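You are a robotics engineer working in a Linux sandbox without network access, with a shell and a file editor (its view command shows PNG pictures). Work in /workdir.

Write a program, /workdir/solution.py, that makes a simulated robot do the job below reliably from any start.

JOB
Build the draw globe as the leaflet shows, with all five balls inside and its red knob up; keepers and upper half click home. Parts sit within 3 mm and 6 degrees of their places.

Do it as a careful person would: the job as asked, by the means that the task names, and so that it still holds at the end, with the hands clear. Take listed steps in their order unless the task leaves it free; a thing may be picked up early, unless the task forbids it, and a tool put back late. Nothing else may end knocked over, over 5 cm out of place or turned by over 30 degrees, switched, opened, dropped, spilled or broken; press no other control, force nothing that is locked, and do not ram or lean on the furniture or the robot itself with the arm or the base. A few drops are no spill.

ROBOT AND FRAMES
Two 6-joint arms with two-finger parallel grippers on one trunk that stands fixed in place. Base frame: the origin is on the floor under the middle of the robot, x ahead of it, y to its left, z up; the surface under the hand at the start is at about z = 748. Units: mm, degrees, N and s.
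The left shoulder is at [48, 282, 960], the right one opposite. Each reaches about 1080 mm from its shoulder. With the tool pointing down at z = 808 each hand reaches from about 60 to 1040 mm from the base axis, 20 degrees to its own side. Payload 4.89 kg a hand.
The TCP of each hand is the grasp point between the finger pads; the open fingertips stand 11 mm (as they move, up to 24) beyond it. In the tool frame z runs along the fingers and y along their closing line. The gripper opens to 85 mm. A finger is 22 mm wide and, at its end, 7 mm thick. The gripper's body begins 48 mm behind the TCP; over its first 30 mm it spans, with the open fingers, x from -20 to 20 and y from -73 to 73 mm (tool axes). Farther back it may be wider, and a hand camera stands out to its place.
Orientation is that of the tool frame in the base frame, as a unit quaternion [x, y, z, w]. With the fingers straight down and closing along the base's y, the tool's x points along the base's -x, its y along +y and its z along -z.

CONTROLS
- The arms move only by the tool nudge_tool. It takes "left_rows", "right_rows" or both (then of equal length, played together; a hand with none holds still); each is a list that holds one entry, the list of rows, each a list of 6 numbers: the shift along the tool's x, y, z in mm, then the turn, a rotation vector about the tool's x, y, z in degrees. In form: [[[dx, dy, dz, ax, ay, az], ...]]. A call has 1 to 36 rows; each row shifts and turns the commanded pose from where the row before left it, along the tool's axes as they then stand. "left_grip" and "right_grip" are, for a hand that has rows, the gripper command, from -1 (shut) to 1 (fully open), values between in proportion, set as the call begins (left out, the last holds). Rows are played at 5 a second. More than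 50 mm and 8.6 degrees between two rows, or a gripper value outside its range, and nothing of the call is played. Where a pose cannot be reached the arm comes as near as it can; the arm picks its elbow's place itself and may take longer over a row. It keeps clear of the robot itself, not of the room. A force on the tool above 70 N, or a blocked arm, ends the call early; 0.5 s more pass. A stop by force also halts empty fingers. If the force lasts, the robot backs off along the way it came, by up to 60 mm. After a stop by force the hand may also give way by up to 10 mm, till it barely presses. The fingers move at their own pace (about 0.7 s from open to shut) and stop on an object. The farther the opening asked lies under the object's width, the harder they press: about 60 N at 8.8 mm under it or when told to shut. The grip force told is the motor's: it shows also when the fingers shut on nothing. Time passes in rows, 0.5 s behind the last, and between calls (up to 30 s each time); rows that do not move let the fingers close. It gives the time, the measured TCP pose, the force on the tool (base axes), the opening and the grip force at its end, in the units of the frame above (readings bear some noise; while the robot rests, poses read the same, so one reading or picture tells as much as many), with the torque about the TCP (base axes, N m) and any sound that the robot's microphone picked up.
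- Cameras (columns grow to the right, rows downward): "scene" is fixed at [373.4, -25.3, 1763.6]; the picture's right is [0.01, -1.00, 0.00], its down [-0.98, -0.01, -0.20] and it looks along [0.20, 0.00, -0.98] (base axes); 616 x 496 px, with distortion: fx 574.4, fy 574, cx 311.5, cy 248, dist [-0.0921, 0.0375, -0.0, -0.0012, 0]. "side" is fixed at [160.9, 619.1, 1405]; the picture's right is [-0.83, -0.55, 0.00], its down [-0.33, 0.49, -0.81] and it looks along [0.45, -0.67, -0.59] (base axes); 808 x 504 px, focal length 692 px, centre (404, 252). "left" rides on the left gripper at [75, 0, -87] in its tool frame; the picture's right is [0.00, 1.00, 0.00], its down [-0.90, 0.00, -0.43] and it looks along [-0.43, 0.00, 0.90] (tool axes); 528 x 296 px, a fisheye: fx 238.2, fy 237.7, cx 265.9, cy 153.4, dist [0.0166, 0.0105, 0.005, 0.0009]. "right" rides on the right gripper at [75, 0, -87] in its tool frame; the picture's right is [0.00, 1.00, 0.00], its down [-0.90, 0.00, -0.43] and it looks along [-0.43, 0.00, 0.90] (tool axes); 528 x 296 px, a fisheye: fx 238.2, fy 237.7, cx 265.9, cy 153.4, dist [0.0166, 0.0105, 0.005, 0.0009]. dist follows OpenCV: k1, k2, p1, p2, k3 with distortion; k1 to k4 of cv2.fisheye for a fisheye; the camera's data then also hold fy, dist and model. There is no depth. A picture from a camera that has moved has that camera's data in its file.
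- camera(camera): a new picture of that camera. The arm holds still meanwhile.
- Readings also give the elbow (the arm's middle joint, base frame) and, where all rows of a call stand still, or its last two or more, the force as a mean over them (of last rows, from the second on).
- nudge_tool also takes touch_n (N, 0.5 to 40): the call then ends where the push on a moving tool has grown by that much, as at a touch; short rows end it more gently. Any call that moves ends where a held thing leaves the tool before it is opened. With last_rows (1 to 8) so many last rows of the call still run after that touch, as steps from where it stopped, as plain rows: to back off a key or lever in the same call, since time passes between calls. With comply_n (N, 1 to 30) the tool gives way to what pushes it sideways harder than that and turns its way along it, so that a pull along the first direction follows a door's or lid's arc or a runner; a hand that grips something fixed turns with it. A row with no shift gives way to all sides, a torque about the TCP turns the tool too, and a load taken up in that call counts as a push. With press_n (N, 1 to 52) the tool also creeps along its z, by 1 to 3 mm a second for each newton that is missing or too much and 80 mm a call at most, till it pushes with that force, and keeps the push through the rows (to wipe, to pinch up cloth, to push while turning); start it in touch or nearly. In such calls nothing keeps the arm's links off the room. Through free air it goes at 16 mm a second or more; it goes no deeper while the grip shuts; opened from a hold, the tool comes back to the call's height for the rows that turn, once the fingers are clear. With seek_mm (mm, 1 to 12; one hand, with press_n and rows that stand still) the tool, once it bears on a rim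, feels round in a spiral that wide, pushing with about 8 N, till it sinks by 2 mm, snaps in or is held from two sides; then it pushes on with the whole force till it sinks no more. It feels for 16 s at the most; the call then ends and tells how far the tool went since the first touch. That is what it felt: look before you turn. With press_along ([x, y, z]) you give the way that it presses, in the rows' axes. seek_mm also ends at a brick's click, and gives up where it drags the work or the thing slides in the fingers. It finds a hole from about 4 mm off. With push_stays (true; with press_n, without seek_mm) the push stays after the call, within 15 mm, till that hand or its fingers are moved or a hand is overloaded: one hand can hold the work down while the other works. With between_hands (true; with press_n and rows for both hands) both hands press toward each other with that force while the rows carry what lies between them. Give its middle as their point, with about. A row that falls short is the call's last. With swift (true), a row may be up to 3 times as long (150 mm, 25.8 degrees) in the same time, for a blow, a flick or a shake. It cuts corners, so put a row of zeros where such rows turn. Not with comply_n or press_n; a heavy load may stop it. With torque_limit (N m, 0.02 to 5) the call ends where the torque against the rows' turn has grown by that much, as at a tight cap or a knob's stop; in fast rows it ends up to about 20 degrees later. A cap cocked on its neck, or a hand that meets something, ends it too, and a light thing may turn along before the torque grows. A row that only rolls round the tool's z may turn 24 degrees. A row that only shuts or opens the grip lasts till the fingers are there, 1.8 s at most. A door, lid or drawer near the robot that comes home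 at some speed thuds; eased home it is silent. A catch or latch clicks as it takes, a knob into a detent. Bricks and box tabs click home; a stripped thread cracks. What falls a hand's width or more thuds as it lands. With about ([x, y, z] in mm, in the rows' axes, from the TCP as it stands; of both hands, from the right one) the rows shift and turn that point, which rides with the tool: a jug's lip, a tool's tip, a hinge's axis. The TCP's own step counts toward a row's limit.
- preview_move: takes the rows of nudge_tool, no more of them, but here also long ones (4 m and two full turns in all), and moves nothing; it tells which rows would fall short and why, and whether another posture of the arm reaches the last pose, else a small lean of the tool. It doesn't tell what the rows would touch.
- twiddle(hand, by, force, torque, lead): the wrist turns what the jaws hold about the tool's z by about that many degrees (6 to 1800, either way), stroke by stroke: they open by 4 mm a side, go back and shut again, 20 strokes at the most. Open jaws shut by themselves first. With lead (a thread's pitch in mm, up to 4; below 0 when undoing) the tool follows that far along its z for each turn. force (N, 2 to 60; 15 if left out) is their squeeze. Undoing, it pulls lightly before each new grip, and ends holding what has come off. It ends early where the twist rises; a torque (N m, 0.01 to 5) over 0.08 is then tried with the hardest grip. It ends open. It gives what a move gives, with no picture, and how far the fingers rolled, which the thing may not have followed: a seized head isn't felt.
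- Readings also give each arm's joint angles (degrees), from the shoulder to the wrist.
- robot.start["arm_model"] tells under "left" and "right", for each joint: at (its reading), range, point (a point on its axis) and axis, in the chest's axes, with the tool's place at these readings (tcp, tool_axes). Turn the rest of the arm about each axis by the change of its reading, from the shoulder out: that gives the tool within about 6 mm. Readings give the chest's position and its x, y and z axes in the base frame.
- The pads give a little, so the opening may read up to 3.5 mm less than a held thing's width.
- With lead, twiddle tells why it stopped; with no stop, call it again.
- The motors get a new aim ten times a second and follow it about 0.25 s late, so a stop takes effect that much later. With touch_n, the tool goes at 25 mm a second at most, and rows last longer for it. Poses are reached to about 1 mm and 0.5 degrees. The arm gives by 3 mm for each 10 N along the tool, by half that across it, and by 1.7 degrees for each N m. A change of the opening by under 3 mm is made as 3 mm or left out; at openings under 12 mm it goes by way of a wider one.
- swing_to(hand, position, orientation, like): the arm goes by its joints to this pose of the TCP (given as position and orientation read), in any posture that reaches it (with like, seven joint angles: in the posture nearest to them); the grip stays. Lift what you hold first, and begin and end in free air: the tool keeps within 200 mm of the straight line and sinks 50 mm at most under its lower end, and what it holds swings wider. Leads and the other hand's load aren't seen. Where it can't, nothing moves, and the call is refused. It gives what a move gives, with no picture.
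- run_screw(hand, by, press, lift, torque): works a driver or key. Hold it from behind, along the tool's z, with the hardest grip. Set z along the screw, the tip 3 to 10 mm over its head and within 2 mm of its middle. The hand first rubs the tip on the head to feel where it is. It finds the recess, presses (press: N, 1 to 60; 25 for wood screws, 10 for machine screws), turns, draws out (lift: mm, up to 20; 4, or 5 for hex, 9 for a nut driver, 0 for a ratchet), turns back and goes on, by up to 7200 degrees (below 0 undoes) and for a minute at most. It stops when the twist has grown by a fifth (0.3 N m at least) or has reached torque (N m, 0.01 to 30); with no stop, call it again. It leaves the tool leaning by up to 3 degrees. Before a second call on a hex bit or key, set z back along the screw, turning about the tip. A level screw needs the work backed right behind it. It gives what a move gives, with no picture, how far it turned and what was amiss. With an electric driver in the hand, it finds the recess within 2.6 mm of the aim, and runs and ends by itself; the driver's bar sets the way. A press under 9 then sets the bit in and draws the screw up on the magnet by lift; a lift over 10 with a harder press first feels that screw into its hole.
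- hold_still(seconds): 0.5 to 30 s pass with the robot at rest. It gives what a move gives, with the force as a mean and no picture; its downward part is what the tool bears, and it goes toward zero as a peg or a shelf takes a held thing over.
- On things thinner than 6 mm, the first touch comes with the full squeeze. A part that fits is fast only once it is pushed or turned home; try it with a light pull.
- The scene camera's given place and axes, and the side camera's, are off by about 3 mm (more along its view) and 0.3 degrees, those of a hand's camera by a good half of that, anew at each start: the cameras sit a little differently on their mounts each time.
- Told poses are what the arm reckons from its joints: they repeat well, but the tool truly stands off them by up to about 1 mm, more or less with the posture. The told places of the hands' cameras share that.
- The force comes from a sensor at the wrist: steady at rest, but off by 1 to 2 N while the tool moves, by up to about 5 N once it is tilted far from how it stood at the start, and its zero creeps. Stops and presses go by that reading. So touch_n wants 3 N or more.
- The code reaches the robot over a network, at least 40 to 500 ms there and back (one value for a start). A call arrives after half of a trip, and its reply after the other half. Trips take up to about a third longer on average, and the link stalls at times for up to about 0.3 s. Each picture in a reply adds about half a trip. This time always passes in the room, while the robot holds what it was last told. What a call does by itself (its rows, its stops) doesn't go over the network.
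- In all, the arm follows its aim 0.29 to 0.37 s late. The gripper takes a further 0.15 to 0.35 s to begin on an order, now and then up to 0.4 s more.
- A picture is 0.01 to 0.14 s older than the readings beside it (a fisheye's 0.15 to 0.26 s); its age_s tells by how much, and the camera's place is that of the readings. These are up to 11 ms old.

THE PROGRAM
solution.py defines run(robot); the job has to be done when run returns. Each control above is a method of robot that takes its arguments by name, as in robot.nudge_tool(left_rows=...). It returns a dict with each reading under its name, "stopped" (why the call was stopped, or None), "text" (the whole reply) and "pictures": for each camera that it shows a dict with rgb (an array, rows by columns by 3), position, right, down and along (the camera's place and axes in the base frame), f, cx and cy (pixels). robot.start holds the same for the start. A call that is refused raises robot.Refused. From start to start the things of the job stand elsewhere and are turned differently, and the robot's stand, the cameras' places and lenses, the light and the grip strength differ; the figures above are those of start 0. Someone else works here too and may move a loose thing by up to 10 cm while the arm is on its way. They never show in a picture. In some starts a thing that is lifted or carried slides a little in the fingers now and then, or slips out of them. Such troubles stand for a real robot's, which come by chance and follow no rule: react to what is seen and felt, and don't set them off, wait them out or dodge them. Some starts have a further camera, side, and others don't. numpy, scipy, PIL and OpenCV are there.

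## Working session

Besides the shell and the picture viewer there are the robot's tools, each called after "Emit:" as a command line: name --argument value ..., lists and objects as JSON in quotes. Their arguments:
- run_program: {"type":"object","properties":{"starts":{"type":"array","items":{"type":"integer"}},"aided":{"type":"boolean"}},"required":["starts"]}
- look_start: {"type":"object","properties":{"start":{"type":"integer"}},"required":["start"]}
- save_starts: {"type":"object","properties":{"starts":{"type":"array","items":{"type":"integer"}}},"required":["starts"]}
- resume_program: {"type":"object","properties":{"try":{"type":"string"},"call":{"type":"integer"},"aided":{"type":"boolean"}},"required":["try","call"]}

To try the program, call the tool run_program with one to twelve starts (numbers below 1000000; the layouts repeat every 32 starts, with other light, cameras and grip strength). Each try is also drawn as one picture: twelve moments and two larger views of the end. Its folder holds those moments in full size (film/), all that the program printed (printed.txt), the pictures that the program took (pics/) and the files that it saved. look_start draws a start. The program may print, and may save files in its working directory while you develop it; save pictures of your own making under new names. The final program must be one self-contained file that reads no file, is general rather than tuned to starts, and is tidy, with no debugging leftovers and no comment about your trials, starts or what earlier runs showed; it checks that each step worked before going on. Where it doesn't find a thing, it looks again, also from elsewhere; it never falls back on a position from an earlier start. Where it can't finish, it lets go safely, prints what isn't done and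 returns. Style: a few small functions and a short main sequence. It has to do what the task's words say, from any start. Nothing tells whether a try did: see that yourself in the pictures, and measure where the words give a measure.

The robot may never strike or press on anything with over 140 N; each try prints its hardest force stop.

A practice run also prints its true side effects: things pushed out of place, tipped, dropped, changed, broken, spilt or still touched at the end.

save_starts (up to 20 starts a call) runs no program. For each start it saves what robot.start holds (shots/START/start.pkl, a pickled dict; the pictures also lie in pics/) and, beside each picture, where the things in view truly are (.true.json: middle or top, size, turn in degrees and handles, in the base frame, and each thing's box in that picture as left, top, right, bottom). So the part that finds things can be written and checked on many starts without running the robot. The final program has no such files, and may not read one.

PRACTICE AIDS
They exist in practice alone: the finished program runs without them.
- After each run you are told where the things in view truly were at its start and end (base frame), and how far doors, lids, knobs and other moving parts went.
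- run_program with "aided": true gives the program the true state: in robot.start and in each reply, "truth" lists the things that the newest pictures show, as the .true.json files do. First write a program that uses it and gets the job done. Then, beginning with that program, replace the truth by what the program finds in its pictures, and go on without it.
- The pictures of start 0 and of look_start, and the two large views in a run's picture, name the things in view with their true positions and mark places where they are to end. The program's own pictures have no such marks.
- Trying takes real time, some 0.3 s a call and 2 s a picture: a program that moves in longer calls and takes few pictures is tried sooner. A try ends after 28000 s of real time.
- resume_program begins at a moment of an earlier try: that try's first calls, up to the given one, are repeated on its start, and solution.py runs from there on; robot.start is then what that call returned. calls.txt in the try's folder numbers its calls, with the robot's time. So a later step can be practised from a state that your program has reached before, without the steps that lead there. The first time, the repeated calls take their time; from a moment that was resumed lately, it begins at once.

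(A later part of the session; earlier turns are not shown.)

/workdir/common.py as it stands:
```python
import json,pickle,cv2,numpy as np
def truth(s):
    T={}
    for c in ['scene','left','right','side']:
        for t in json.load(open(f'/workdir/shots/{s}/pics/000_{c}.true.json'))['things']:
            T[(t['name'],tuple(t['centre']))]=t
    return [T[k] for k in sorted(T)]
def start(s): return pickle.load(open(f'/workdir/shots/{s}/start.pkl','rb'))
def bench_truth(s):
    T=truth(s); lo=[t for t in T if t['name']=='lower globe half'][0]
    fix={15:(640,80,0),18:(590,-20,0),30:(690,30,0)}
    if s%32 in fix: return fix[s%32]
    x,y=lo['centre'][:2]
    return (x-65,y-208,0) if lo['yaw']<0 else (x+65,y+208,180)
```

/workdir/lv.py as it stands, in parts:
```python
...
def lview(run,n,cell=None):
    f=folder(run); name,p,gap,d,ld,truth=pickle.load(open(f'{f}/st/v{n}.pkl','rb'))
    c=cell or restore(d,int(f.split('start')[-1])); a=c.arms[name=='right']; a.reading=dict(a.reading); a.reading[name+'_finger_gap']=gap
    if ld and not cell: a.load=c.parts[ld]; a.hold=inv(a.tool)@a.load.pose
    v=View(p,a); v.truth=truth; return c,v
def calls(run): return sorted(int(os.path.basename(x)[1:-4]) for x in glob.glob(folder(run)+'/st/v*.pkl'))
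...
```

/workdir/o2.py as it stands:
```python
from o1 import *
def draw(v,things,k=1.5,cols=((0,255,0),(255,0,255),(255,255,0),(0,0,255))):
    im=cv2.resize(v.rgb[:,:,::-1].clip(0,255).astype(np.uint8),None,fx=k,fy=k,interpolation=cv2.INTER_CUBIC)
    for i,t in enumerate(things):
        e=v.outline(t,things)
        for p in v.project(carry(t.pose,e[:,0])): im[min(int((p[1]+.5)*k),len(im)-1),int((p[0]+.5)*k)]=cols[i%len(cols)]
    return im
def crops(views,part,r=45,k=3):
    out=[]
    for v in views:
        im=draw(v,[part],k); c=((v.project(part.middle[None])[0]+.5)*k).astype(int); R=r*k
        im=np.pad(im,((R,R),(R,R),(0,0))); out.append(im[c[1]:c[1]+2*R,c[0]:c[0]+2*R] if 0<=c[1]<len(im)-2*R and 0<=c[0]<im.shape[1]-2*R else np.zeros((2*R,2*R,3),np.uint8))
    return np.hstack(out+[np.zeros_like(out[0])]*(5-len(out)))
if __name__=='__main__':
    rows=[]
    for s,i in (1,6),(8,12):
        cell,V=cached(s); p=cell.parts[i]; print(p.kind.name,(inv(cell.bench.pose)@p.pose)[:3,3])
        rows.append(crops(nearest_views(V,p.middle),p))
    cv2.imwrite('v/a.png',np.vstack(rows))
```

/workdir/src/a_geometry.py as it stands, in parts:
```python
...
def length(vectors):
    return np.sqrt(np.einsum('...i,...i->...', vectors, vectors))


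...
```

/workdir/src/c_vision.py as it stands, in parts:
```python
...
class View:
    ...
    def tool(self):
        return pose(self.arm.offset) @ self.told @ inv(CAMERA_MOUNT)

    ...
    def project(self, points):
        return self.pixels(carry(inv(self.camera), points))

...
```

Emit:
run_program --starts '[5,0,7,9,17,21]' --aided true

```text
start 5: the program ran to its end; ended at 806 s after 355 calls; force stops 0; side effects: none; picture: runs/018_start5/film.png
truly, at the start (base frame, mm): draw globe base middle [690.0, -70.0, 752.0], turned -90.0 degrees; forked upright middle [634.0, 79.0, 807.0], turned 93.0 degrees; forked upright middle [586.0, -136.0, 799.0], turned -51.0 degrees; lower globe half middle [755.0, 138.0, 779.0], turned -90.0 degrees; number ball middle [618.0, 139.0, 755.0], turned -169.0 degrees; number ball middle [598.0, -415.0, 747.0], turned -4.0 degrees; number ball middle [591.0, -17.0, 747.0], turned 62.0 degrees; number ball middle [496.0, -119.0, 747.0], turned 139.0 degrees; number ball middle [488.0, -250.0, 747.0], turned 162.0 degrees; hand wheel middle [656.0, 258.0, 761.0], turned 66.0 degrees; axle keeper middle [534.0, 245.0, 748.0], turned 76.0 degrees; axle keeper middle [574.0, 96.0, 756.0], turned -89.0 degrees; upper globe half middle [682.0, -279.0, 785.0], turned -91.0 degrees; folded blue t-shirt middle [656.0, 408.0, 791.0], turned -90.0 degrees; folded blue t-shirt middle [658.0, 415.0, 771.0], turned -89.0 degrees; folded blue t-shirt middle [646.0, 409.0, 750.0], turned -91.0 degrees
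truly, at the end (base frame, mm): draw globe base middle [690.0, -69.0, 752.0], turned -90.0 degrees; forked upright middle [691.0, 4.0, 805.0], turned 90.0 degrees; forked upright middle [690.0, -142.0, 805.0], turned -90.0 degrees; lower globe half middle [691.0, -69.0, 825.0], turned -90.0 degrees; number ball middle [684.0, -57.0, 813.0], turned -61.0 degrees; number ball middle [705.0, -69.0, 813.0], turned -175.0 degrees; number ball middle [691.0, -69.0, 819.0], turned -18.0 degrees; number ball middle [679.0, -75.0, 813.0], turned 170.0 degrees; number ball middle [692.0, -82.0, 813.0], turned -151.0 degrees; hand wheel middle [690.0, -162.0, 850.0], turned 89.0 degrees; axle keeper middle [691.0, 4.0, 867.0], turned 90.0 degrees; axle keeper middle [690.0, -142.0, 867.0], turned -90.0 degrees; upper globe half middle [690.0, -69.0, 888.0], turned -90.0 degrees; thumb nut middle [560.0, -555.0, 756.0], turned -90.0 degrees; thumb nut middle [560.0, -480.0, 756.0], turned -90.0 degrees; folded blue t-shirt middle [656.0, 408.0, 791.0], turned -90.0 degrees
The draw globe is built.

start 0: the program ran to its end; ended at 1076 s after 357 calls; force stops 0; side effects: none; picture: runs/018_start0/film.png
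truly, at the start (base frame, mm): draw globe base middle [664.0, 65.0, 752.0], turned -180.0 degrees; forked upright middle [617.0, 310.0, 807.0], turned -48.0 degrees; forked upright middle [539.0, -79.0, 799.0], turned -79.0 degrees; lower globe half middle [705.0, 238.0, 779.0], turned -90.0 degrees; number ball middle [488.0, -72.0, 747.0], turned -140.0 degrees; number ball middle [670.0, -113.0, 755.0], turned -159.0 degrees; number ball middle [550.0, -41.0, 747.0], turned -144.0 degrees; number ball middle [729.0, -286.0, 747.0], turned -175.0 degrees; number ball middle [586.0, -182.0, 755.0], turned -18.0 degrees; hand wheel middle [742.0, -49.0, 761.0], turned -46.0 degrees; axle keeper middle [483.0, 159.0, 756.0], turned -108.0 degrees; axle keeper middle [497.0, 99.0, 748.0], turned -70.0 degrees; upper globe half middle [710.0, -195.0, 785.0], turned -90.0 degrees; batter funnel middle [705.0, -415.0, 800.0], turned -90.0 degrees; drip catcher middle [580.0, -380.0, 761.0], turned -90.0 degrees; thumb nut middle [510.0, -380.0, 756.0], turned -90.0 degrees
truly, at the end (base frame, mm): draw globe base middle [664.0, 64.0, 752.0], turned -180.0 degrees; forked upright middle [591.0, 64.0, 805.0], turned -180.0 degrees; forked upright middle [737.0, 65.0, 805.0], turned 0.0 degrees; lower globe half middle [664.0, 64.0, 825.0], turned -180.0 degrees; number ball middle [676.0, 67.0, 813.0], turned 167.0 degrees; number ball middle [664.0, 53.0, 813.0], turned -135.0 degrees; number ball middle [550.0, -41.0, 747.0], turned -144.0 degrees; number ball middle [634.0, -446.0, 755.0], turned 111.0 degrees; number ball middle [653.0, 72.0, 813.0], turned -136.0 degrees; hand wheel middle [574.0, 64.0, 850.0], turned 180.0 degrees; axle keeper middle [591.0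, 64.0, 867.0], turned -180.0 degrees; axle keeper middle [737.0, 65.0, 867.0], turned -180.0 degrees; upper globe half middle [710.0, -195.0, 785.0], turned -90.0 degrees; folded blue t-shirt middle [606.0, 508.0, 791.0], turned -90.0 degrees; bridge bar middle [510.0, -625.0, 754.0], turned -90.0 degrees; folded blue t-shirt middle [608.0, 515.0, 771.0], turned -89.0 degrees
ball: it is not where it was
ball: it slipped out of the fingers
ball: it is not where it was
ball: there is no room to grasp it
ball: there is no room to grasp it
ball: there is no room to grasp it
ball: there is no room to grasp it
ball: there is no room to grasp it
Stopped, as a ball could not be fitted. Not fitted: upper half, ball.

start 7: the program ran to its end; ended at 359 s after 132 calls; force stops 0; side effects: globe upright1 is still touched; picture: runs/018_start7/film.png
truly, at the start (base frame, mm): draw globe base middle [690.0, -20.0, 752.0], turned -90.0 degrees; forked upright middle [505.0, 48.0, 799.0], turned -166.0 degrees; forked upright middle [788.0, -34.0, 799.0], turned 95.0 degrees; lower globe half middle [755.0, 188.0, 779.0], turned -90.0 degrees; number ball middle [487.0, -46.0, 747.0], turned -117.0 degrees; number ball middle [740.0, -176.0, 755.0], turned 160.0 degrees; number ball middle [565.0, -98.0, 747.0], turned 131.0 degrees; number ball middle [818.0, -118.0, 747.0], turned -118.0 degrees; number ball middle [661.0, -176.0, 755.0], turned 98.0 degrees; hand wheel middle [575.0, 61.0, 761.0], turned -99.0 degrees; axle keeper middle [603.0, 152.0, 756.0], turned -135.0 degrees; axle keeper middle [600.0, 302.0, 748.0], turned -85.0 degrees; upper globe half middle [630.0, -273.0, 785.0], turned 25.0 degrees; folded blue t-shirt middle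 [656.0, 458.0, 791.0], turned -90.0 degrees; thumb nut middle [560.0, -430.0, 756.0], turned -90.0 degrees; drip catcher middle [630.0, -430.0, 761.0], turned -90.0 degrees
truly, at the end (base frame, mm): draw globe base middle [654.0, -29.0, 752.0], turned -107.0 degrees; forked upright middle [675.0, 41.0, 805.0], turned -107.0 degrees; forked upright middle [480.0, -561.0, 1051.0], turned 90.0 degrees; lower globe half middle [755.0, 188.0, 779.0], turned -90.0 degrees; number ball middle [487.0, -46.0, 747.0], turned -117.0 degrees; number ball middle [740.0, -176.0, 755.0], turned 160.0 degrees; number ball middle [565.0, -98.0, 747.0], turned 131.0 degrees; number ball middle [818.0, -118.0, 747.0], turned -118.0 degrees; number ball middle [661.0, -176.0, 755.0], turned 98.0 degrees; hand wheel middle [575.0, 61.0, 761.0], turned -99.0 degrees; axle keeper middle [603.0, 152.0, 756.0], turned -135.0 degrees; axle keeper middle [600.0, 302.0, 748.0], turned -85.0 degrees; upper globe half middle [630.0, -273.0, 785.0], turned 25.0 degrees; thumb nut middle [560.0, -505.0, 756.0], turned -90.0 degrees; folded blue t-shirt middle [656.0, 458.0, 791.0], turned -90.0 degrees; bridge bar middle [560.0, -675.0, 754.0], turned -90.0 degrees
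upright: it does not go in
Stopped, as the right arm was stopped on its way. Not fitted: upper half, lower half, upright, hand wheel, keeper, ball.

start 9: the program ran to its end; ended at 1581 s after 543 calls; force stops 0; side effects: none; picture: runs/018_start9/film.png
truly, at the start (base frame, mm): draw globe base middle [590.0, 30.0, 752.0], turned -90.0 degrees; forked upright middle [681.0, 46.0, 799.0], turned 134.0 degrees; forked upright middle [473.0, 109.0, 799.0], turned 153.0 degrees; lower globe half middle [655.0, 238.0, 779.0], turned -90.0 degrees; number ball middle [456.0, 7.0, 751.0], turned -124.0 degrees; number ball middle [396.0, 7.0, 747.0], turned -113.0 degrees; number ball middle [719.0, -30.0, 747.0], turned -52.0 degrees; number ball middle [549.0, -289.0, 747.0], turned -102.0 degrees; number ball middle [421.0, -277.0, 747.0], turned -30.0 degrees; hand wheel middle [434.0, -52.0, 761.0], turned -103.0 degrees; axle keeper middle [762.0, 287.0, 748.0], turned 157.0 degrees; axle keeper middle [422.0, 224.0, 755.0], turned -180.0 degrees; upper globe half middle [583.0, -161.0, 785.0], turned -11.0 degrees; folded blue t-shirt middle [556.0, 508.0, 791.0], turned -90.0 degrees; folded blue t-shirt middle [558.0, 515.0, 771.0], turned -89.0 degrees; batter funnel middle [655.0, -415.0, 800.0], turned -90.0 degrees
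truly, at the end (base frame, mm): draw globe base middle [590.0, 39.0, 752.0], turned -90.0 degrees; forked upright middle [590.0, -34.0, 805.0], turned 90.0 degrees; forked upright middle [590.0, 114.0, 805.0], turned 90.0 degrees; lower globe half middle [590.0, 44.0, 826.0], turned -90.0 degrees; number ball middle [456.0, 7.0, 751.0], turned -124.0 degrees; number ball middle [396.0, 7.0, 747.0], turned -113.0 degrees; number ball middle [719.0, -30.0, 747.0], turned -52.0 degrees; number ball middle [549.0, -289.0, 747.0], turned -102.0 degrees; number ball middle [421.0, -277.0, 747.0], turned -30.0 degrees; hand wheel middle [571.0, -66.0, 763.0], turned -90.0 degrees; axle keeper middle [590.0, -35.0, 867.0], turned -90.0 degrees; axle keeper middle [590.0, 116.0, 867.0], turned -91.0 degrees; upper globe half middle [583.0, -165.0, 785.0], turned -11.0 degrees; folded blue t-shirt middle [556.0, 508.0, 791.0], turned -90.0 degrees; folded blue t-shirt middle [558.0, 515.0, 771.0], turned -89.0 degrees; bridge bar middle [460.0, -625.0, 754.0], turned -90.0 degrees
keeper: it slipped out of the fingers
hand wheel: it does not sit right
hand wheel: it is not where it was
hand wheel: it is not where it was
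hand wheel: it is not where it was
hand wheel: it is not where it was
hand wheel: it is not where it was
hand wheel: it is not where it was
Stopped, as a hand wheel could not be fitted. Not fitted: upper half, hand wheel, ball.

start 17: the program ran to its end; ended at 827 s after 340 calls; force stops 0; side effects: none; picture: runs/018_start17/film.png
truly, at the start (base frame, mm): draw globe base middle [668.0, -7.0, 752.0], turned 173.0 degrees; forked upright middle [526.0, 36.0, 756.0], turned 90.0 degrees; forked upright middle [484.0, -91.0, 799.0], turned 86.0 degrees; lower globe half middle [705.0, 188.0, 779.0], turned -90.0 degrees; number ball middle [570.0, -203.0, 762.0], turned -6.0 degrees; number ball middle [528.0, -369.0, 747.0], turned -36.0 degrees; number ball middle [515.0, -230.0, 762.0], turned -14.0 degrees; number ball middle [541.0, 196.0, 755.0], turned 5.0 degrees; number ball middle [439.0, -195.0, 747.0], turned -10.0 degrees; hand wheel middle [480.0, 51.0, 748.0], turned 89.0 degrees; axle keeper middle [461.0, 221.0, 748.0], turned 33.0 degrees; axle keeper middle [618.0, 101.0, 755.0], turned -90.0 degrees; upper globe half middle [660.0, -256.0, 785.0], turned 75.0 degrees; batter funnel middle [705.0, -465.0, 800.0], turned -90.0 degrees; drip catcher middle [580.0, -430.0, 761.0], turned -90.0 degrees; thumb nut middle [510.0, -430.0, 756.0], turned -90.0 degrees
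truly, at the end (base frame, mm): draw globe base middle [667.0, -8.0, 752.0], turned 173.0 degrees; forked upright middle [741.0, -17.0, 805.0], turned 173.0 degrees; forked upright middle [594.0, 1.0, 805.0], turned 173.0 degrees; lower globe half middle [671.0, -8.0, 826.0], turned 173.0 degrees; number ball middle [676.0, 5.0, 814.0], turned 88.0 degrees; number ball middle [673.0, -20.0, 813.0], turned -124.0 degrees; number ball middle [684.0, -11.0, 813.0], turned 92.0 degrees; number ball middle [658.0, -6.0, 813.0], turned -155.0 degrees; number ball middle [671.0, -7.0, 820.0], turned 16.0 degrees; hand wheel middle [576.0, 4.0, 850.0], turned 173.0 degrees; axle keeper middle [594.0, 1.0, 867.0], turned 174.0 degrees; axle keeper middle [743.0, -17.0, 867.0], turned 173.0 degrees; upper globe half middle [671.0, -9.0, 888.0], turned 110.0 degrees; folded blue t-shirt middle [606.0, 458.0, 791.0], turned -90.0 degrees; thumb nut middle [510.0, -505.0, 756.0], turned -90.0 degrees; folded blue t-shirt middle [608.0, 465.0, 771.0], turned -89.0 degrees
The draw globe is built.

start 21: the program ran to its end; ended at 819 s after 354 calls; force stops 0; side effects: none; picture: runs/018_start21/film.png
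truly, at the start (base frame, mm): draw globe base middle [690.0, -20.0, 752.0], turned -90.0 degrees; forked upright middle [791.0, 36.0, 799.0], turned 37.0 degrees; forked upright middle [582.0, -109.0, 799.0], turned -2.0 degrees; lower globe half middle [755.0, 188.0, 779.0], turned -90.0 degrees; number ball middle [735.0, -171.0, 755.0], turned 27.0 degrees; number ball middle [551.0, 3.0, 751.0], turned 163.0 degrees; number ball middle [809.0, -84.0, 747.0], turned -149.0 degrees; number ball middle [786.0, -173.0, 755.0], turned 116.0 degrees; number ball middle [608.0, -347.0, 747.0], turned 64.0 degrees; hand wheel middle [495.0, -70.0, 748.0], turned -139.0 degrees; axle keeper middle [529.0, 69.0, 748.0], turned -167.0 degrees; axle keeper middle [542.0, 194.0, 756.0], turned 96.0 degrees; upper globe half middle [773.0, -295.0, 785.0], turned 88.0 degrees; thumb nut middle [560.0, -430.0, 756.0], turned -90.0 degrees; drip catcher middle [630.0, -430.0, 761.0], turned -90.0 degrees; batter funnel middle [755.0, -465.0, 800.0], turned -90.0 degrees
truly, at the end (base frame, mm): draw globe base middle [689.0, -17.0, 752.0], turned -90.0 degrees; forked upright middle [690.0, 56.0, 805.0], turned 89.0 degrees; forked upright middle [689.0, -90.0, 805.0], turned -90.0 degrees; lower globe half middle [690.0, -17.0, 825.0], turned -90.0 degrees; number ball middle [678.0, -24.0, 813.0], turned 79.0 degrees; number ball middle [687.0, -24.0, 825.0], turned -64.0 degrees; number ball middle [691.0, -15.0, 813.0], turned 162.0 degrees; number ball middle [695.0, -30.0, 813.0], turned -84.0 degrees; number ball middle [696.0, -1.0, 816.0], turned 160.0 degrees; hand wheel middle [689.0, -108.0, 850.0], turned 89.0 degrees; axle keeper middle [689.0, -90.0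, 867.0], turned 90.0 degrees; axle keeper middle [690.0, 56.0, 867.0], turned 88.0 degrees; upper globe half middle [689.0, -17.0, 888.0], turned 64.0 degrees; thumb nut middle [560.0, -505.0, 756.0], turned -90.0 degrees; folded blue t-shirt middle [656.0, 458.0, 791.0], turned -90.0 degrees; bridge bar middle [560.0, -675.0, 754.0], turned -90.0 degrees
The draw globe is built.
```

```bash
cd /workdir; cat > sl.sh <<'EOF'
#!/bin/bash
# sl.sh RUN from to : short log between calls
awk -v a=${2:-0} -v b=${3:-99999} '{n=substr($1,2)+0; if ($1 !~ /^\[/) n=last; last=n; if (n>=a && n<=b) print}' /workdir/runs/$1*/log.txt | sed -E 's/ [0-9]+s\]/]/; s/nudge_tool stopped: stopped in row [0-9]+ \((left|right) hand\): the force on the tool changed by as much as was asked/touch/; s/ \| heard: None//; s/nudge_tool stopped: None//; s/  +/ /g; s/\[ /[/g' | cut -c1-${W:-170}
EOF
chmod +x sl.sh; ./sl.sh 018_start7; tail -qn1 runs/018*/log.txt
```

```text
[40] calib [1.3 -0.1 3.6 -0.0 0.2 -0.1 0.2 0.6 0.7] [-0.9 -0.4 -0.8 -0.2 0.1 -0.0 0.3 -0.4 -0.3] err[-0.2 0.8 0.0] tilt 0/0 yaw -90/-90.0
[40] stock bas[1 0 0] upp[-59 -252 8] low[66 208 65] upr[99 -15 0] upr[-185 68 0] han[-114 81 22] kee[-89 327 8] kee[-83 175 16] bal[128 -98 8] bal[-201 -26 8] bal[-31 -1
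[40] == upright (real 193s cpu 53s)
[47] like relocate upright 1.21 err[-0.8 1.1 -0.1] tilt 0/0 yaw 14/-166.0
[47] pick left cost 0.0 tilt 0/0 w 14 at [-184.6 69.0 -0.0] up [0.0 -0.0 1.0]
[50] there True upright edge 0.74 err[-0.9 1.0 -0.1] tilt 0/0 yaw 15/-166.0
[55] held gap 14.0
[57] there True upright edge 0.52 err[-1.1 0.5 0.6] tilt 0/0 yaw 90/-90.0
[57] hold change [0.0 0.0 0.0 0.0 0.0 -0.0]
[57] sighted 0.66 [0.3 -0.3 -0.2] err[-1.1 0.5 0.6] tilt 0/0 yaw 90/-90.0
[59] touch
[59] short 0.8 F [-0.4 0.2 0.4]
[60] press 10 moved [-0.1 -0.2 0.0] F [-3.3 1.1 10.2] clicked False
[66] like check_globe base 1.40 err[-0.7 1.1 0.0] tilt 0/0 yaw -90/-90.0
[66] globe upr[-72.8 0.0 6.2 0.0 0.2 180.0] base moved [0.7 -0.5 0.0 -0.0 0.0 -0.0]
[66] like fit_one upright 0.94 err[-0.7 0.8 0.1] tilt 0/0 yaw 90/-90.0
[66] == upright (real 300s cpu 55s)
[73] like inspect ball 0.66 err[-0.4 1.0 0.5] tilt 0/0 yaw 99/-118.0
[73] like inspect ball 0.74 err[-0.2 1.2 0.5] tilt 0/0 yaw -67/160.0
[73] like relocate upright 1.25 err[0.6 0.2 -0.1] tilt 0/0 yaw 94/95.0
[73] pick right cost 0.0 tilt 0/0 w 14 at [99.5 -14.9 0.0] up [-0.0 -0.0 1.0]
[76] there True upright edge 0.77 err[0.6 0.2 -0.1] tilt 0/0 yaw 95/95.0
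[81] held gap 14.0
[83] there True upright edge 0.34 err[-7.2 0.3 21.8] tilt 1/9 yaw 90/90.0
[83] hold change [0.0 0.0 0.0 0.0 0.0 0.0]
[87] like check_globe base 0.08 err[33.7 6.5 0.0] tilt 0/0 yaw -91/-107.0
[87] like check_globe base 0.08 err[33.7 6.5 0.0] tilt 0/0 yaw -91/-107.0
[91] like check_globe base 1.10 err[0.1 1.0 -0.0] tilt 0/0 yaw -107/-107.0
[91] globe upr[-72.7 0.1 6.2 0.2 0.2 179.9] base moved [8.0 -35.3 -0.0 0.0 -0.0 -16.8]
[93] there True upright edge 0.29 err[-6.4 2.8 22.7] tilt 0/7 yaw 74/74.0
[93] hold change [0.0 0.0 0.0 0.0 0.0 0.0]
[93] sighted 0.60 [-0.3 -0.6 0.1] err[-6.4 2.8 22.7] tilt 0/7 yaw 74/74.0
[95] touch
[95] short 38.4 F [0.5 0.1 -0.2]
[96] press 10 moved [0.9 -1.7 -1.5] F [-0.9 2.9 6.5] clicked False
[101] like check_globe base 1.10 err[0.2 1.0 -0.0] tilt 0/0 yaw -107/-107.0
[101] globe upr[-72.8 0.1 6.2 0.2 0.2 179.9] base moved [-0.0 0.2 -0.0 -0.0 -0.0 -0.1]
[103] there True upright edge 0.38 err[-3.4 2.4 21.6] tilt 0/4 yaw 73/73.0
[103] hold change [0.0 0.0 0.0 0.0 0.0 0.0]
[103] sighted 0.59 [0.2 -0.5 0.1] err[-3.4 2.4 21.6] tilt 0/4 yaw 73/73.0
[105] touch
[105] short 38.5 F [1.5 1.2 3.2]
[106] press 10 moved [-1.4 2.3 -0.6] F [-0.8 -2.2 8.7] clicked False
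[111] like check_globe base 1.09 err[0.6 0.8 -0.0] tilt 0/0 yaw -107/-107.0
[111] globe upr[-72.8 0.1 6.2 0.3 0.1 179.9] base moved [0.0 0.4 -0.0 0.0 0.0 0.2]
[113] there True upright edge 0.40 err[-2.6 2.0 20.2] tilt 2/3 yaw 74/74.0
[113] hold change [3.3 -1.4 -0.3 0.8 2.3 -0.1]
[113] sighted 0.59 [-0.1 -0.6 0.0] err[-2.6 2.0 20.2] tilt 2/3 yaw 74/74.0
[115] touch
[115] short 37.2 F [1.4 0.2 1.9]
[116] nudge_tool stopped: stopped in row 6 (right hand): it sank and bears again, or is held from two sides
[116] press 10 moved [-2.3 1.1 -17.3] F [1.2 0.4 0.9] clicked False
[121] like check_globe base 1.10 err[0.0 1.1 -0.0] tilt 0/0 yaw -107/-107.0
[121] globe upr[-72.6 0.1 6.2 0.4 0.2 179.9] base moved [-0.1 -0.6 0.0 -0.0 0.0 -0.3]
[123] there True upright edge 0.39 err[-1.2 1.4 19.3] tilt 0/2 yaw 73/73.0
[123] hold change [0.0 0.0 0.0 0.0 0.0 0.0]
[123] sighted 0.60 [0.4 -0.4 0.2] err[-1.2 1.4 19.3] tilt 0/2 yaw 73/73.0
[125] touch
[125] short 36.6 F [1.2 0.6 1.3]
[126] press 10 moved [-1.9 -0.4 -0.8] F [3.1 -1.8 7.1] clicked False
[127] !! TROUBLE it does not go in in ['build', 'g', 'fit_one', 'insert']
[130] nudge_tool stopped: stopped in row 7 (right hand): the arm was blocked
[131] !! TROUBLE the right arm was stopped on its way in ['build', 'recover', 'lay_down', 'go']
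[132] END real 749s cpu 63s rss 493
[357 1076s] END real 2545s cpu 1232s rss 494
[340 827s] END real 1304s cpu 140s rss 493
[354 819s] END real 1286s cpu 121s rss 493
[355 806s] END real 1329s cpu 141s rss 493
[132 359s] END real 749s cpu 63s rss 493
[543 1581s] END real 2202s cpu 371s rss 494
```

View /workdir/runs/018_start7/film.png

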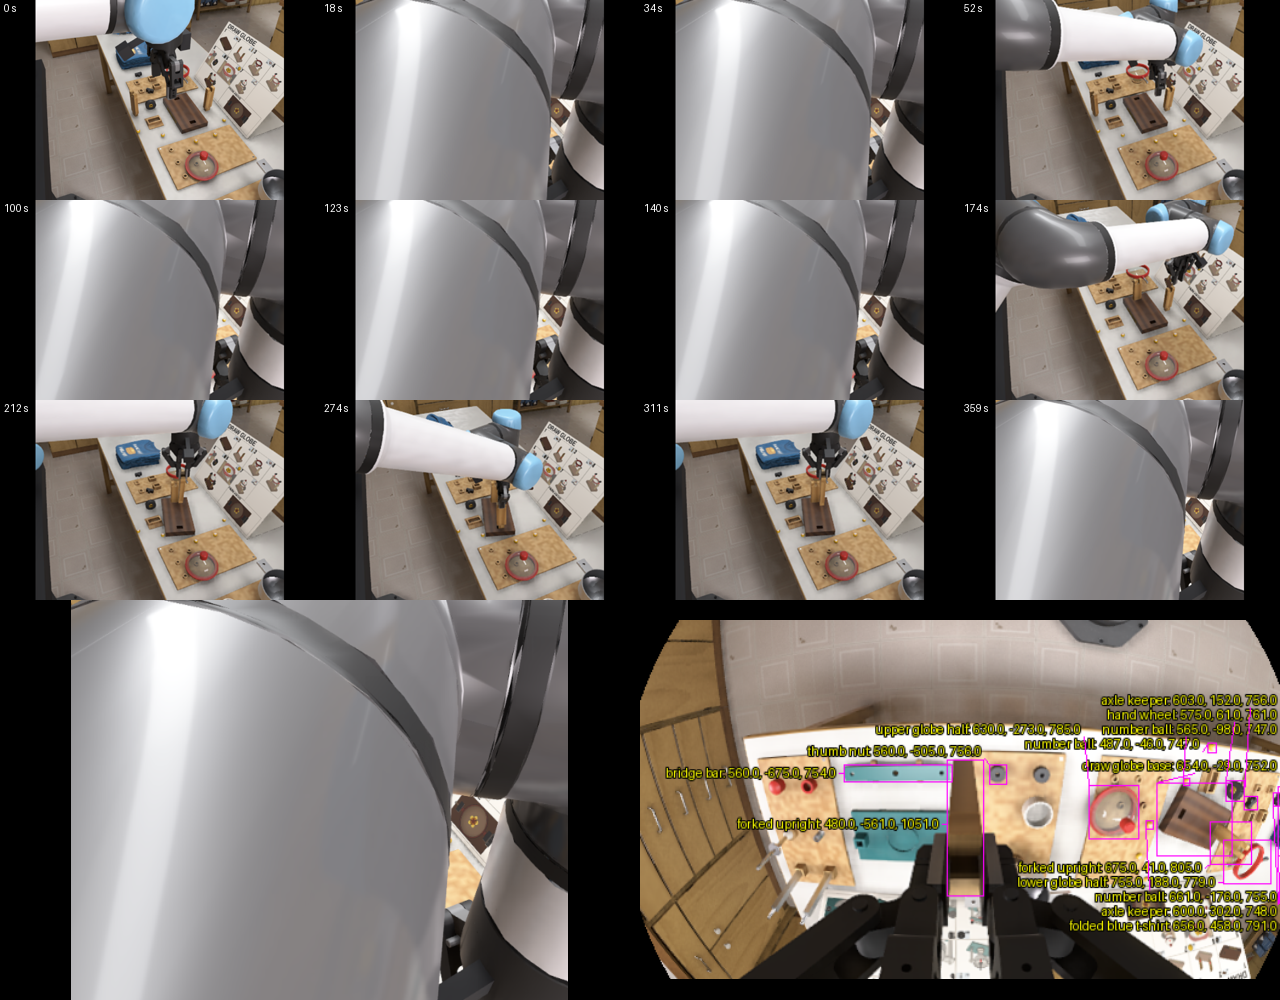

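```bash
cd /workdir && ./sl.sh 018_start9 40 270 | grep -v "like inspect\|like check_globe\|touch$\|hold change \[-\?0.0 -\?0.0 -\?0.0" | cut -c1-140; python lv.py 018_start7 57 80 83 93
```

```text
[40] calib [-1.2 0.6 -1.9 -0.1 0.1 0.0 -0.7 -0.0 0.0] [1.9 -0.5 -2.5 -0.0 0.0 0.1 -0.0 2.0 -0.3] err[-0.0 -0.1 0.0] tilt 0/0 yaw -90/-90.0
[40] stock bas[-1 1 0] upp[-7 -190 8] low[64 209 64] upr[91 18 0] upr[-117 80 0] han[-156 -81 22] kee[172 257 12] kee[-170 197 13] bal[129 -
[40] == upright (real 207s cpu 55s)
[47] like relocate keeper 0.46 err[-0.9 2.2 -0.4] tilt 155/99 yaw -70/-180.0
[47] like relocate upright 1.06 err[0.8 0.1 -0.1] tilt 0/0 yaw 153/153.0
[47] pick left cost 0.0 tilt 0/0 w 14 at [-116.9 80.1 0.0] up [-0.0 0.0 1.0]
[50] there True upright edge 0.70 err[0.8 0.1 -0.1] tilt 0/0 yaw 153/153.0
[55] held gap 13.9
[57] there True upright edge 0.51 err[-0.4 0.3 0.5] tilt 0/0 yaw 90/90.0
[57] sighted 0.65 [0.3 -0.0 -0.5] err[-0.4 0.3 0.5] tilt 0/0 yaw 90/90.0
[59] short 0.9 F [0.3 -0.4 1.1]
[60] press 10 moved [0.1 0.0 0.0] F [-1.9 0.7 9.8] clicked False
[66] globe upr[-72.5 -0.1 6.2 -0.3 0.2 179.8] base moved [0.4 -0.1 -0.0 -0.0 0.0 0.0]
[66] like fit_one upright 1.06 err[-0.1 0.3 0.1] tilt 0/0 yaw 90/90.0
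[66] == upright (real 328s cpu 63s)
[72] like relocate upright 1.09 err[0.7 0.2 -0.1] tilt 0/0 yaw 135/134.0
[72] pick left cost 0.0 tilt 0/0 w 14 at [91.1 17.9 0.0] up [-0.0 0.0 1.0]
[75] there True upright edge 0.70 err[0.7 0.3 -0.1] tilt 0/0 yaw 134/134.0
[80] held gap 13.9
[82] there True upright edge 0.47 err[-0.1 0.3 0.5] tilt 0/0 yaw 90/90.0
[82] sighted 0.60 [0.2 -0.0 -0.6] err[-0.1 0.3 0.5] tilt 0/0 yaw 90/90.0
[84] short 1.1 F [0.3 -0.2 1.6]
[85] press 10 moved [0.0 -0.1 0.0] F [-1.2 0.9 9.2] clicked False
[91] globe upr[-72.3 0.0 6.2 -0.4 0.1 179.7] base moved [0.1 0.0 -0.0 0.0 0.0 0.1]
[91] like fit_one upright 1.07 err[-0.0 0.6 0.1] tilt 0/0 yaw 90/90.0
[91] == lower half (real 430s cpu 65s)
[97] like relocate keeper 0.72 err[1.8 -1.5 1.0] tilt 24/90 yaw -23/157.0
[97] like relocate lower half 1.24 err[0.3 -0.1 0.4] tilt 0/0 yaw 90/-90.0
[97] pick left cost 0.0 tilt 0/0 w 8 at [64.1 209.4 64.0] up [-0.0 0.0 1.0]
[100] there True lower half edge 0.64 err[0.4 -0.2 0.4] tilt 0/0 yaw 90/-90.0
[105] held gap 8.1
[107] there True lower half edge 0.62 err[1.3 0.1 -1.6] tilt 0/1 yaw 90/-90.0
[107] hold change [-0.8 -0.3 1.3 0.0 0.1 0.4]
[107] sighted 0.58 [0.0 0.4 -0.5] err[1.3 0.1 -1.6] tilt 0/1 yaw 90/-90.0
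[109] short -1.1 F [0.4 0.5 1.7]
[115] globe upr[-72.3 0.1 6.2 -0.5 0.3 179.6] base moved [0.1 -0.1 -0.0 0.0 0.0 0.1]
[115] like fit_one lower half 1.27 err[0.7 -0.1 0.8] tilt 1/1 yaw 90/-90.0
[115] == keeper (real 515s cpu 71s)
[123] like relocate keeper 0.66 err[-1.3 5.7 -0.7] tilt 90/99 yaw 25/-180.0
[130] like relocate keeper 0.87 err[-1.1 2.1 0.0] tilt 101/99 yaw 176/-180.0
[130] pick left cost 3.0 tilt 23/15 w 34.0 at [-170.2 198.4 15.0] up [0.9 0.4 -0.2]
[133] there True keeper edge 0.46 err[-1.1 2.2 0.1] tilt 102/99 yaw 175/-180.0
[138] held gap 34.1
[141] short 1.0 F [1.5 0.2 1.0]
[143] == keeper (real 637s cpu 90s)
[150] like relocate keeper 0.95 err[1.0 -0.2 -0.0] tilt 90/90 yaw -85/0.0
[150] pick right cost 5.8 tilt 45/45 w 34.0 at [-101.4 189.8 16.0] up [1.0 0.0 0.0]
[153] there True keeper edge 0.56 err[1.1 0.1 -0.0] tilt 90/90 yaw -171/0.0
[158] held gap 34.1
[159] nudge_tool stopped: stopped in row 4 (right hand): the held thing left the tool
[159] !! TROUBLE it slipped out of the fingers in ['fit_one', 'insert', 'go', 'play']
[161] == keeper (real 691s cpu 93s)
[168] like relocate keeper 0.50 err[1.1 -1.5 -8.3] tilt 8/90 yaw -5/-10.0
[168] pick left cost 5.8 tilt 45/45 w 34.0 at [-91.0 187.2 16.0] up [-1.0 0.0 -0.0]
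[171] there True keeper edge 0.65 err[0.8 -0.9 -0.0] tilt 90/90 yaw -157/-10.0
[176] held gap 34.1
[178] there True keeper edge 0.57 err[0.7 1.4 -0.0] tilt 2/1 yaw -90/-90.0
[178] hold change [-0.6 0.0 -0.2 -0.1 1.8 0.1]
[178] sighted 0.63 [-0.1 0.2 -0.5] err[0.7 1.4 -0.0] tilt 2/1 yaw -90/-90.0
[180] short 2.0 F [1.2 -0.9 2.9]
[181] press 15 moved [0.5 0.5 -0.6] F [-0.2 -0.1 14.5] clicked False
[182] press 25 moved [0.4 0.1 -0.4] F [-2.6 -0.1 24.0] clicked False
[188] | heard: snap
[188] press 30 moved [0.7 -0.8 -1.5] F [-4.2 1.4 29.4] clicked True
[193] globe kee[-72.7 0.9 130.2 -0.2 -0.6 -0.6] base moved [-0.0 0.5 -0.0 -0.0 -0.0 -0.2]
[193] like fit_one keeper 0.81 err[1.3 0.1 -1.0] tilt 1/0 yaw -91/-91.0
[193] == keeper (real 823s cpu 100s)
[199] like relocate keeper 0.98 err[2.3 -1.9 0.0] tilt 90/90 yaw 47/157.0
[199] pick left cost 2.1 tilt 0/0 w 20.5 at [174.5 257.0 8.0] up [-1.0 0.0 0.0]
[202] there True keeper edge 0.56 err[2.4 -1.6 0.0] tilt 90/90 yaw 19/157.0
[207] held gap 20.8
[210] short 0.3 F [0.2 -0.7 0.5]
[212] == keeper (real 894s cpu 106s)
[218] like relocate keeper 0.98 err[-2.5 -2.4 -0.0] tilt 90/90 yaw 6/45.0
[218] pick left cost 6.2 tilt 45/45 w 34.0 at [30.2 260.0 16.0] up [-1.0 0.0 -0.0]
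[221] there True keeper edge 0.51 err[-2.5 -2.3 -0.0] tilt 90/90 yaw 37/45.0
[226] held gap 34.1
[228] there True keeper edge 0.39 err[-0.1 -1.0 -0.7] tilt 1/0 yaw 91/-89.0
[228] sighted 0.60 [-0.1 -0.2 -0.8] err[-0.1 -1.0 -0.7] tilt 1/0 yaw 91/-89.0
[230] short 2.1 F [0.7 0.3 0.4]
[231] press 15 moved [0.2 -0.5 -0.5] F [-0.6 0.6 15.0] clicked False
[232] press 25 moved [0.0 -0.4 -0.5] F [0.4 0.6 24.1] clicked False
[238] | heard: snap
[238] press 30 moved [0.7 -0.8 -1.4] F [-4.0 1.5 28.8] clicked True
[243] globe kee[-73.1 1.3 130.2 -0.4 -0.8 -0.8] base moved [0.2 0.2 -0.0 -0.0 0.0 0.2]
[243] like fit_one keeper 0.74 err[1.5 0.2 -1.0] tilt 1/0 yaw 91/-90.0
[243] == hand wheel (real 1001s cpu 110s)
[250] like relocate hand wheel 1.18 err[0.2 -0.3 0.6] tilt 61/0 yaw -103/-103.0
[250] pick right cost 1.6 tilt 14/15 w 43 at [-156.0 -81.4 21.6] up [-0.0 0.9 0.5]
[253] there True hand wheel edge 0.56 err[0.3 -0.2 0.6] tilt 60/0 yaw -103/-103.0
[258] held gap 43.7
[260] there True hand wheel edge 0.39 err[0.2 -0.2 0.6] tilt 89/29 yaw -90/-90.0
[260] sighted 0.50 [-0.4 0.6 0.3] err[0.2 -0.2 0.6] tilt 89/29 yaw -90/-90.0
[262] short -0.5 F [0.0 -1.3 -2.6]
```

View /workdir/v/a.png

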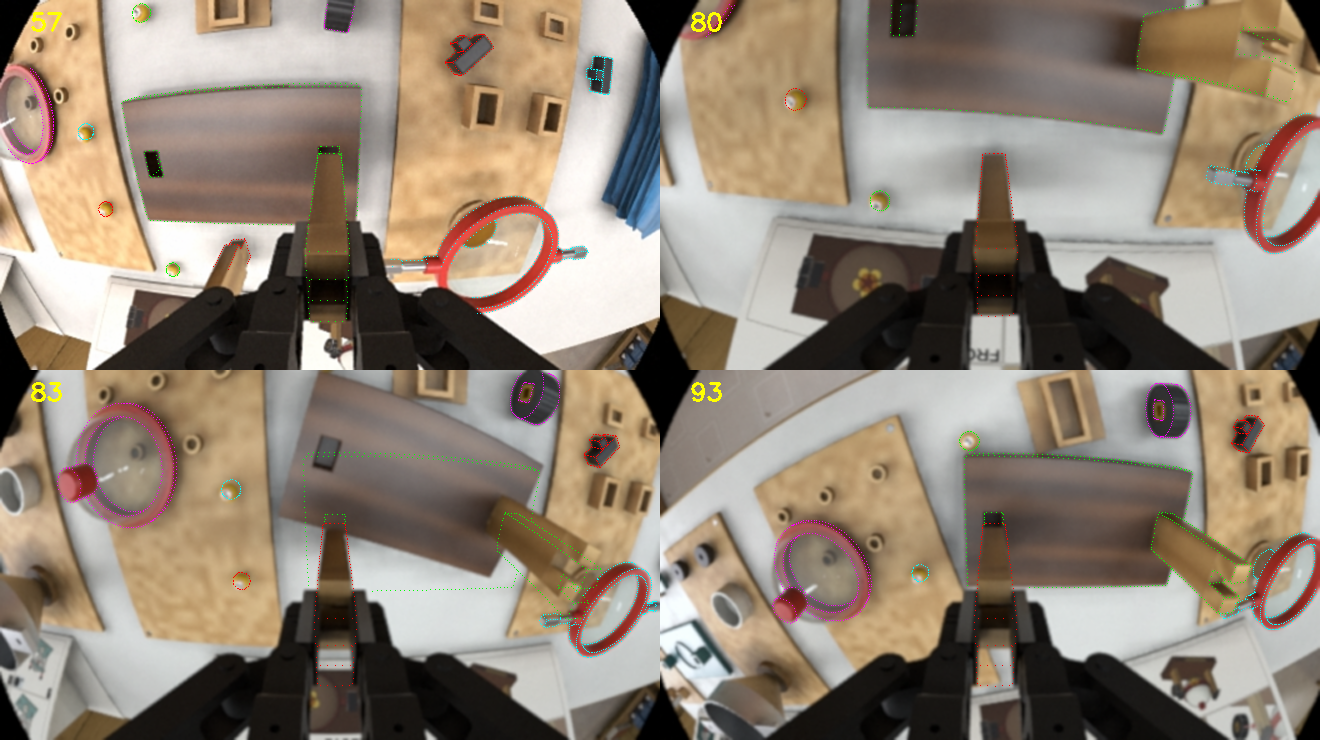

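```bash
cd /workdir && F='like inspect\|like check_globe\|touch$\|hold change \[-\?0.0 -\?0.0 -\?0.0'; ./sl.sh 018_start9 262 300 | grep -v "$F" | cut -c1-130; echo; ./sl.sh 018_start17 40 215 | grep -v "$F\|there\|held\|==" | cut -c1-130 | grep -A100 "lower half" ; python - <<'EOF'
import common
print([(s,t['tilt'],t['centre'][2]) for s in range(32) for t in common.truth(s) if t['name']=='hand wheel'])
EOF
cat > o9.py <<'EOF'
from lv import *
"""o9.py RUN kindname r k calls... crops round a part in logged views, no overlay in the second row"""
run,name,r,k=sys.argv[1],sys.argv[2],int(sys.argv[3]),int(sys.argv[4]); rows=[]
C=[int(x) for x in sys.argv[5:]]; cell,_=lview(run,C[-1]); V=[lview(run,n)[1] for n in C]
p=min([p for p in cell.parts if p.kind.name.startswith(name)],key=lambda p:length(p.middle-V[-1].tool[:3,3]))
cv2.imwrite('v/a.png',crops(V,p,r,k))
EOF
python - <<'EOF'
from lv import *
print([c for c in calls('018_start9') if 243<c<262])
EOF
```

```text
[262] short -0.5 F [0.0 -1.3 -2.6]
[272] globe kee[-76.6 0.9 130.2 -0.1 -1.2 -1.1] base moved [-10.2 -0.4 0.0 0.0 -0.0 0.1]
[272] like fit_one hand wheel 0.45 err[24.5 14.7 87.3] tilt 90/36 yaw -90/-90.0
[272] !! TROUBLE it does not sit right in ['run', 'build', 'g', 'fit_one']
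[272] == hand wheel (real 1114s cpu 117s)
[278] like relocate upper half 1.06 err[-0.0 -0.3 -0.5] tilt 0/0 yaw -92/-11.0
[278] like relocate hand wheel 0.08 err[24.1 15.1 91.0] tilt 90/36 yaw -93/-90.0
[284] like relocate hand wheel 0.36 err[4.3 -18.7 2.3] tilt 90/36 yaw -90/-90.0
[284] !! TROUBLE it is not where it was in ['build', 'g', 'fit_one', 'inspect']
[286] == hand wheel (real 1204s cpu 139s)

[98] like relocate lower half 1.27 err[-0.5 0.4 1.9] tilt 0/0 yaw 90/-90.0
[98] pick left cost 0.0 tilt 0/0 w 8 at [65.2 207.6 65.5] up [0.0 -0.0 1.0]
[108] hold change [-0.9 0.4 0.7 -0.0 0.2 -0.6]
[108] sighted 0.54 [-0.1 -0.6 -0.2] err[-1.1 0.3 0.8] tilt 0/1 yaw -7/173.0
[110] short 0.7 F [-0.5 0.5 -2.6]
[116] globe upr[-73.3 0.6 6.2 -0.0 -0.2 179.9] base moved [-0.2 0.1 0.0 -0.0 -0.0 0.1]
[116] like fit_one lower half 1.19 err[-0.2 -0.0 0.7] tilt 0/0 yaw -7/173.0
[122] like relocate keeper 0.93 err[-3.6 -1.7 0.0] tilt 90/90 yaw -42/33.0
[122] pick left cost 6.0 tilt 45/45 w 34.0 at [-182.1 238.4 8.0] up [-1.0 0.0 -0.0]
[132] sighted 0.54 [0.0 -0.5 0.7] err[-0.6 -0.1 1.2] tilt 1/1 yaw -7/173.0
[134] short 2.0 F [1.7 -0.2 -3.2]
[135] | heard: snap
[135] press 15 moved [-0.4 0.1 -1.8] F [1.0 1.4 15.0] clicked True
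[141] globe kee[73.6 -0.3 130.2 0.4 -0.0 -179.9] base moved [-0.0 0.0 0.0 -0.0 -0.0 0.2]
[141] like fit_one keeper 0.89 err[-0.9 0.7 -1.0] tilt 0/0 yaw -7/174.0
[147] like relocate keeper 1.08 err[2.7 -1.6 -0.6] tilt 101/99 yaw -88/-90.0
[147] pick left cost 3.2 tilt 14/30 w 20.5 at [-17.5 118.6 14.4] up [0.9 -0.3 -0.2]
[158] short 0.7 F [1.0 0.8 -1.6]
[166] like relocate keeper 0.88 err[2.2 3.4 0.0] tilt 90/90 yaw 179/-135.0
[166] pick left cost 6.5 tilt 60/30 w 34.0 at [39.0 159.5 16.0] up [1.0 0.0 0.0]
[176] sighted 0.63 [-0.0 -0.2 0.5] err[-0.3 0.9 0.8] tilt 0/0 yaw 173/173.0
[178] short 2.7 F [1.5 -0.4 -1.9]
[179] press 15 moved [0.4 -0.1 -0.7] F [0.0 0.3 14.9] clicked False
[180] | heard: snap
[180] press 25 moved [0.1 -0.2 -1.2] F [-1.7 0.9 23.8] clicked True
[186] globe kee[73.8 -0.2 130.2 1.1 -0.1 -179.9] base moved [0.1 0.0 0.0 -0.0 0.0 -0.1]
[186] like fit_one keeper 0.69 err[0.2 -0.5 -1.0] tilt 1/0 yaw 173/173.0
[192] like relocate hand wheel 1.29 err[-0.9 0.3 0.0] tilt 90/90 yaw -172/89.0
[192] pick left cost 4.1 tilt 45/45 w 43 at [-160.2 70.4 8.0] up [-1.0 0.0 -0.0]
[202] sighted 0.63 [-0.3 0.0 1.4] err[0.2 0.4 0.4] tilt 180/180 yaw -7/173.0
[204] short -0.5 F [1.2 0.1 -4.6]
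[210] globe kee[73.5 -0.2 130.2 2.6 -0.1 -179.9] base moved [-0.5 -0.2 0.0 0.0 -0.0 0.2]
[210] like fit_one hand wheel 1.18 err[-0.9 0.2 0.5] tilt 180/180 yaw -7/173.0
[(0, 0, 761.0), (1, 0, 761.0), (2, 0, 761.0), (3, 0, 761.0), (4, 0, 761.0), (5, 0, 761.0), (6, 0, 761.0), (7, 0, 761.0), (8, 0, 761.0), (9, 0, 761.0), (10, 0, 761.0), (11, 0, 761.0), (12, 0, 761.0), (13, 0, 761.0), (14, 0, 761.0), (15, 0, 761.0), (16, 0, 761.0), (17, 90, 748.0), (18, 0, 761.0), (19, 0, 761.0), (20, 0, 761.0), (21, 90, 748.0), (22, 0, 761.0), (23, 0, 761.0), (24, 0, 761.0), (25, 0, 761.0), (26, 0, 761.0), (27, 0, 761.0), (28, 0, 761.0), (29, 0, 761.0), (30, 0, 761.0), (31, 0, 761.0)]
[246, 248, 250, 253, 257, 260]
```

```bash
cd /workdir && ./sl.sh 018_start17 210 400 | grep "globe\|press\|like fit" | grep -v check_globe| cut -c1-130;  cat > o9.py <<'EOF'
from lv import *
def raw(v,c,r,k):
    im=np.pad(v.rgb[:,:,::-1].clip(0,255).astype(np.uint8),((r,r),(r,r),(0,0))); x,y=v.project(c[None])[0].round().astype(int).clip(0,(527,295))
    return cv2.resize(im[y:y+2*r,x:x+2*r],None,fx=k,fy=k,interpolation=cv2.INTER_CUBIC)
if __name__=='__main__':
  rows=[]
  for a in sys.argv[4:]:
    run,C=a.split(':'); C=list(map(int,C.split(','))); row=[]
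    for n in C:
        cell,v=lview(run,n); p=min([p for p in cell.parts if p.kind.name.startswith(sys.argv[1])],key=lambda p:length(p.middle-v.tool[:3,3]))
        row.append(raw(v,p.middle,int(sys.argv[2]),int(sys.argv[3])))
    rows.append(np.hstack(row))
  cv2.imwrite('v/a.png',np.vstack(rows))
EOF
python o9.py hand 44 3 018_start9:246,248,250,253,260 018_start17:188,190,192,195,202
```

```text
[210] globe kee[73.5 -0.2 130.2 2.6 -0.1 -179.9] base moved [-0.5 -0.2 0.0 0.0 -0.0 0.2]
[210] like fit_one hand wheel 1.18 err[-0.9 0.2 0.5] tilt 180/180 yaw -7/173.0
[332] press 25 moved [0.5 0.1 -0.6] F [-2.4 -0.7 24.6] clicked False
[333] press 40 moved [0.0 1.2 -1.2] F [-3.7 0.0 38.9] clicked True
[339] globe kee[73.7 -0.2 130.2 -3.5 0.0 179.9] base moved [-0.1 -0.0 0.0 -0.0 -0.0 -0.2]
[339] like fit_one upper half 0.97 err[-0.1 1.0 -1.7] tilt 1/1 yaw -67/110.0
```

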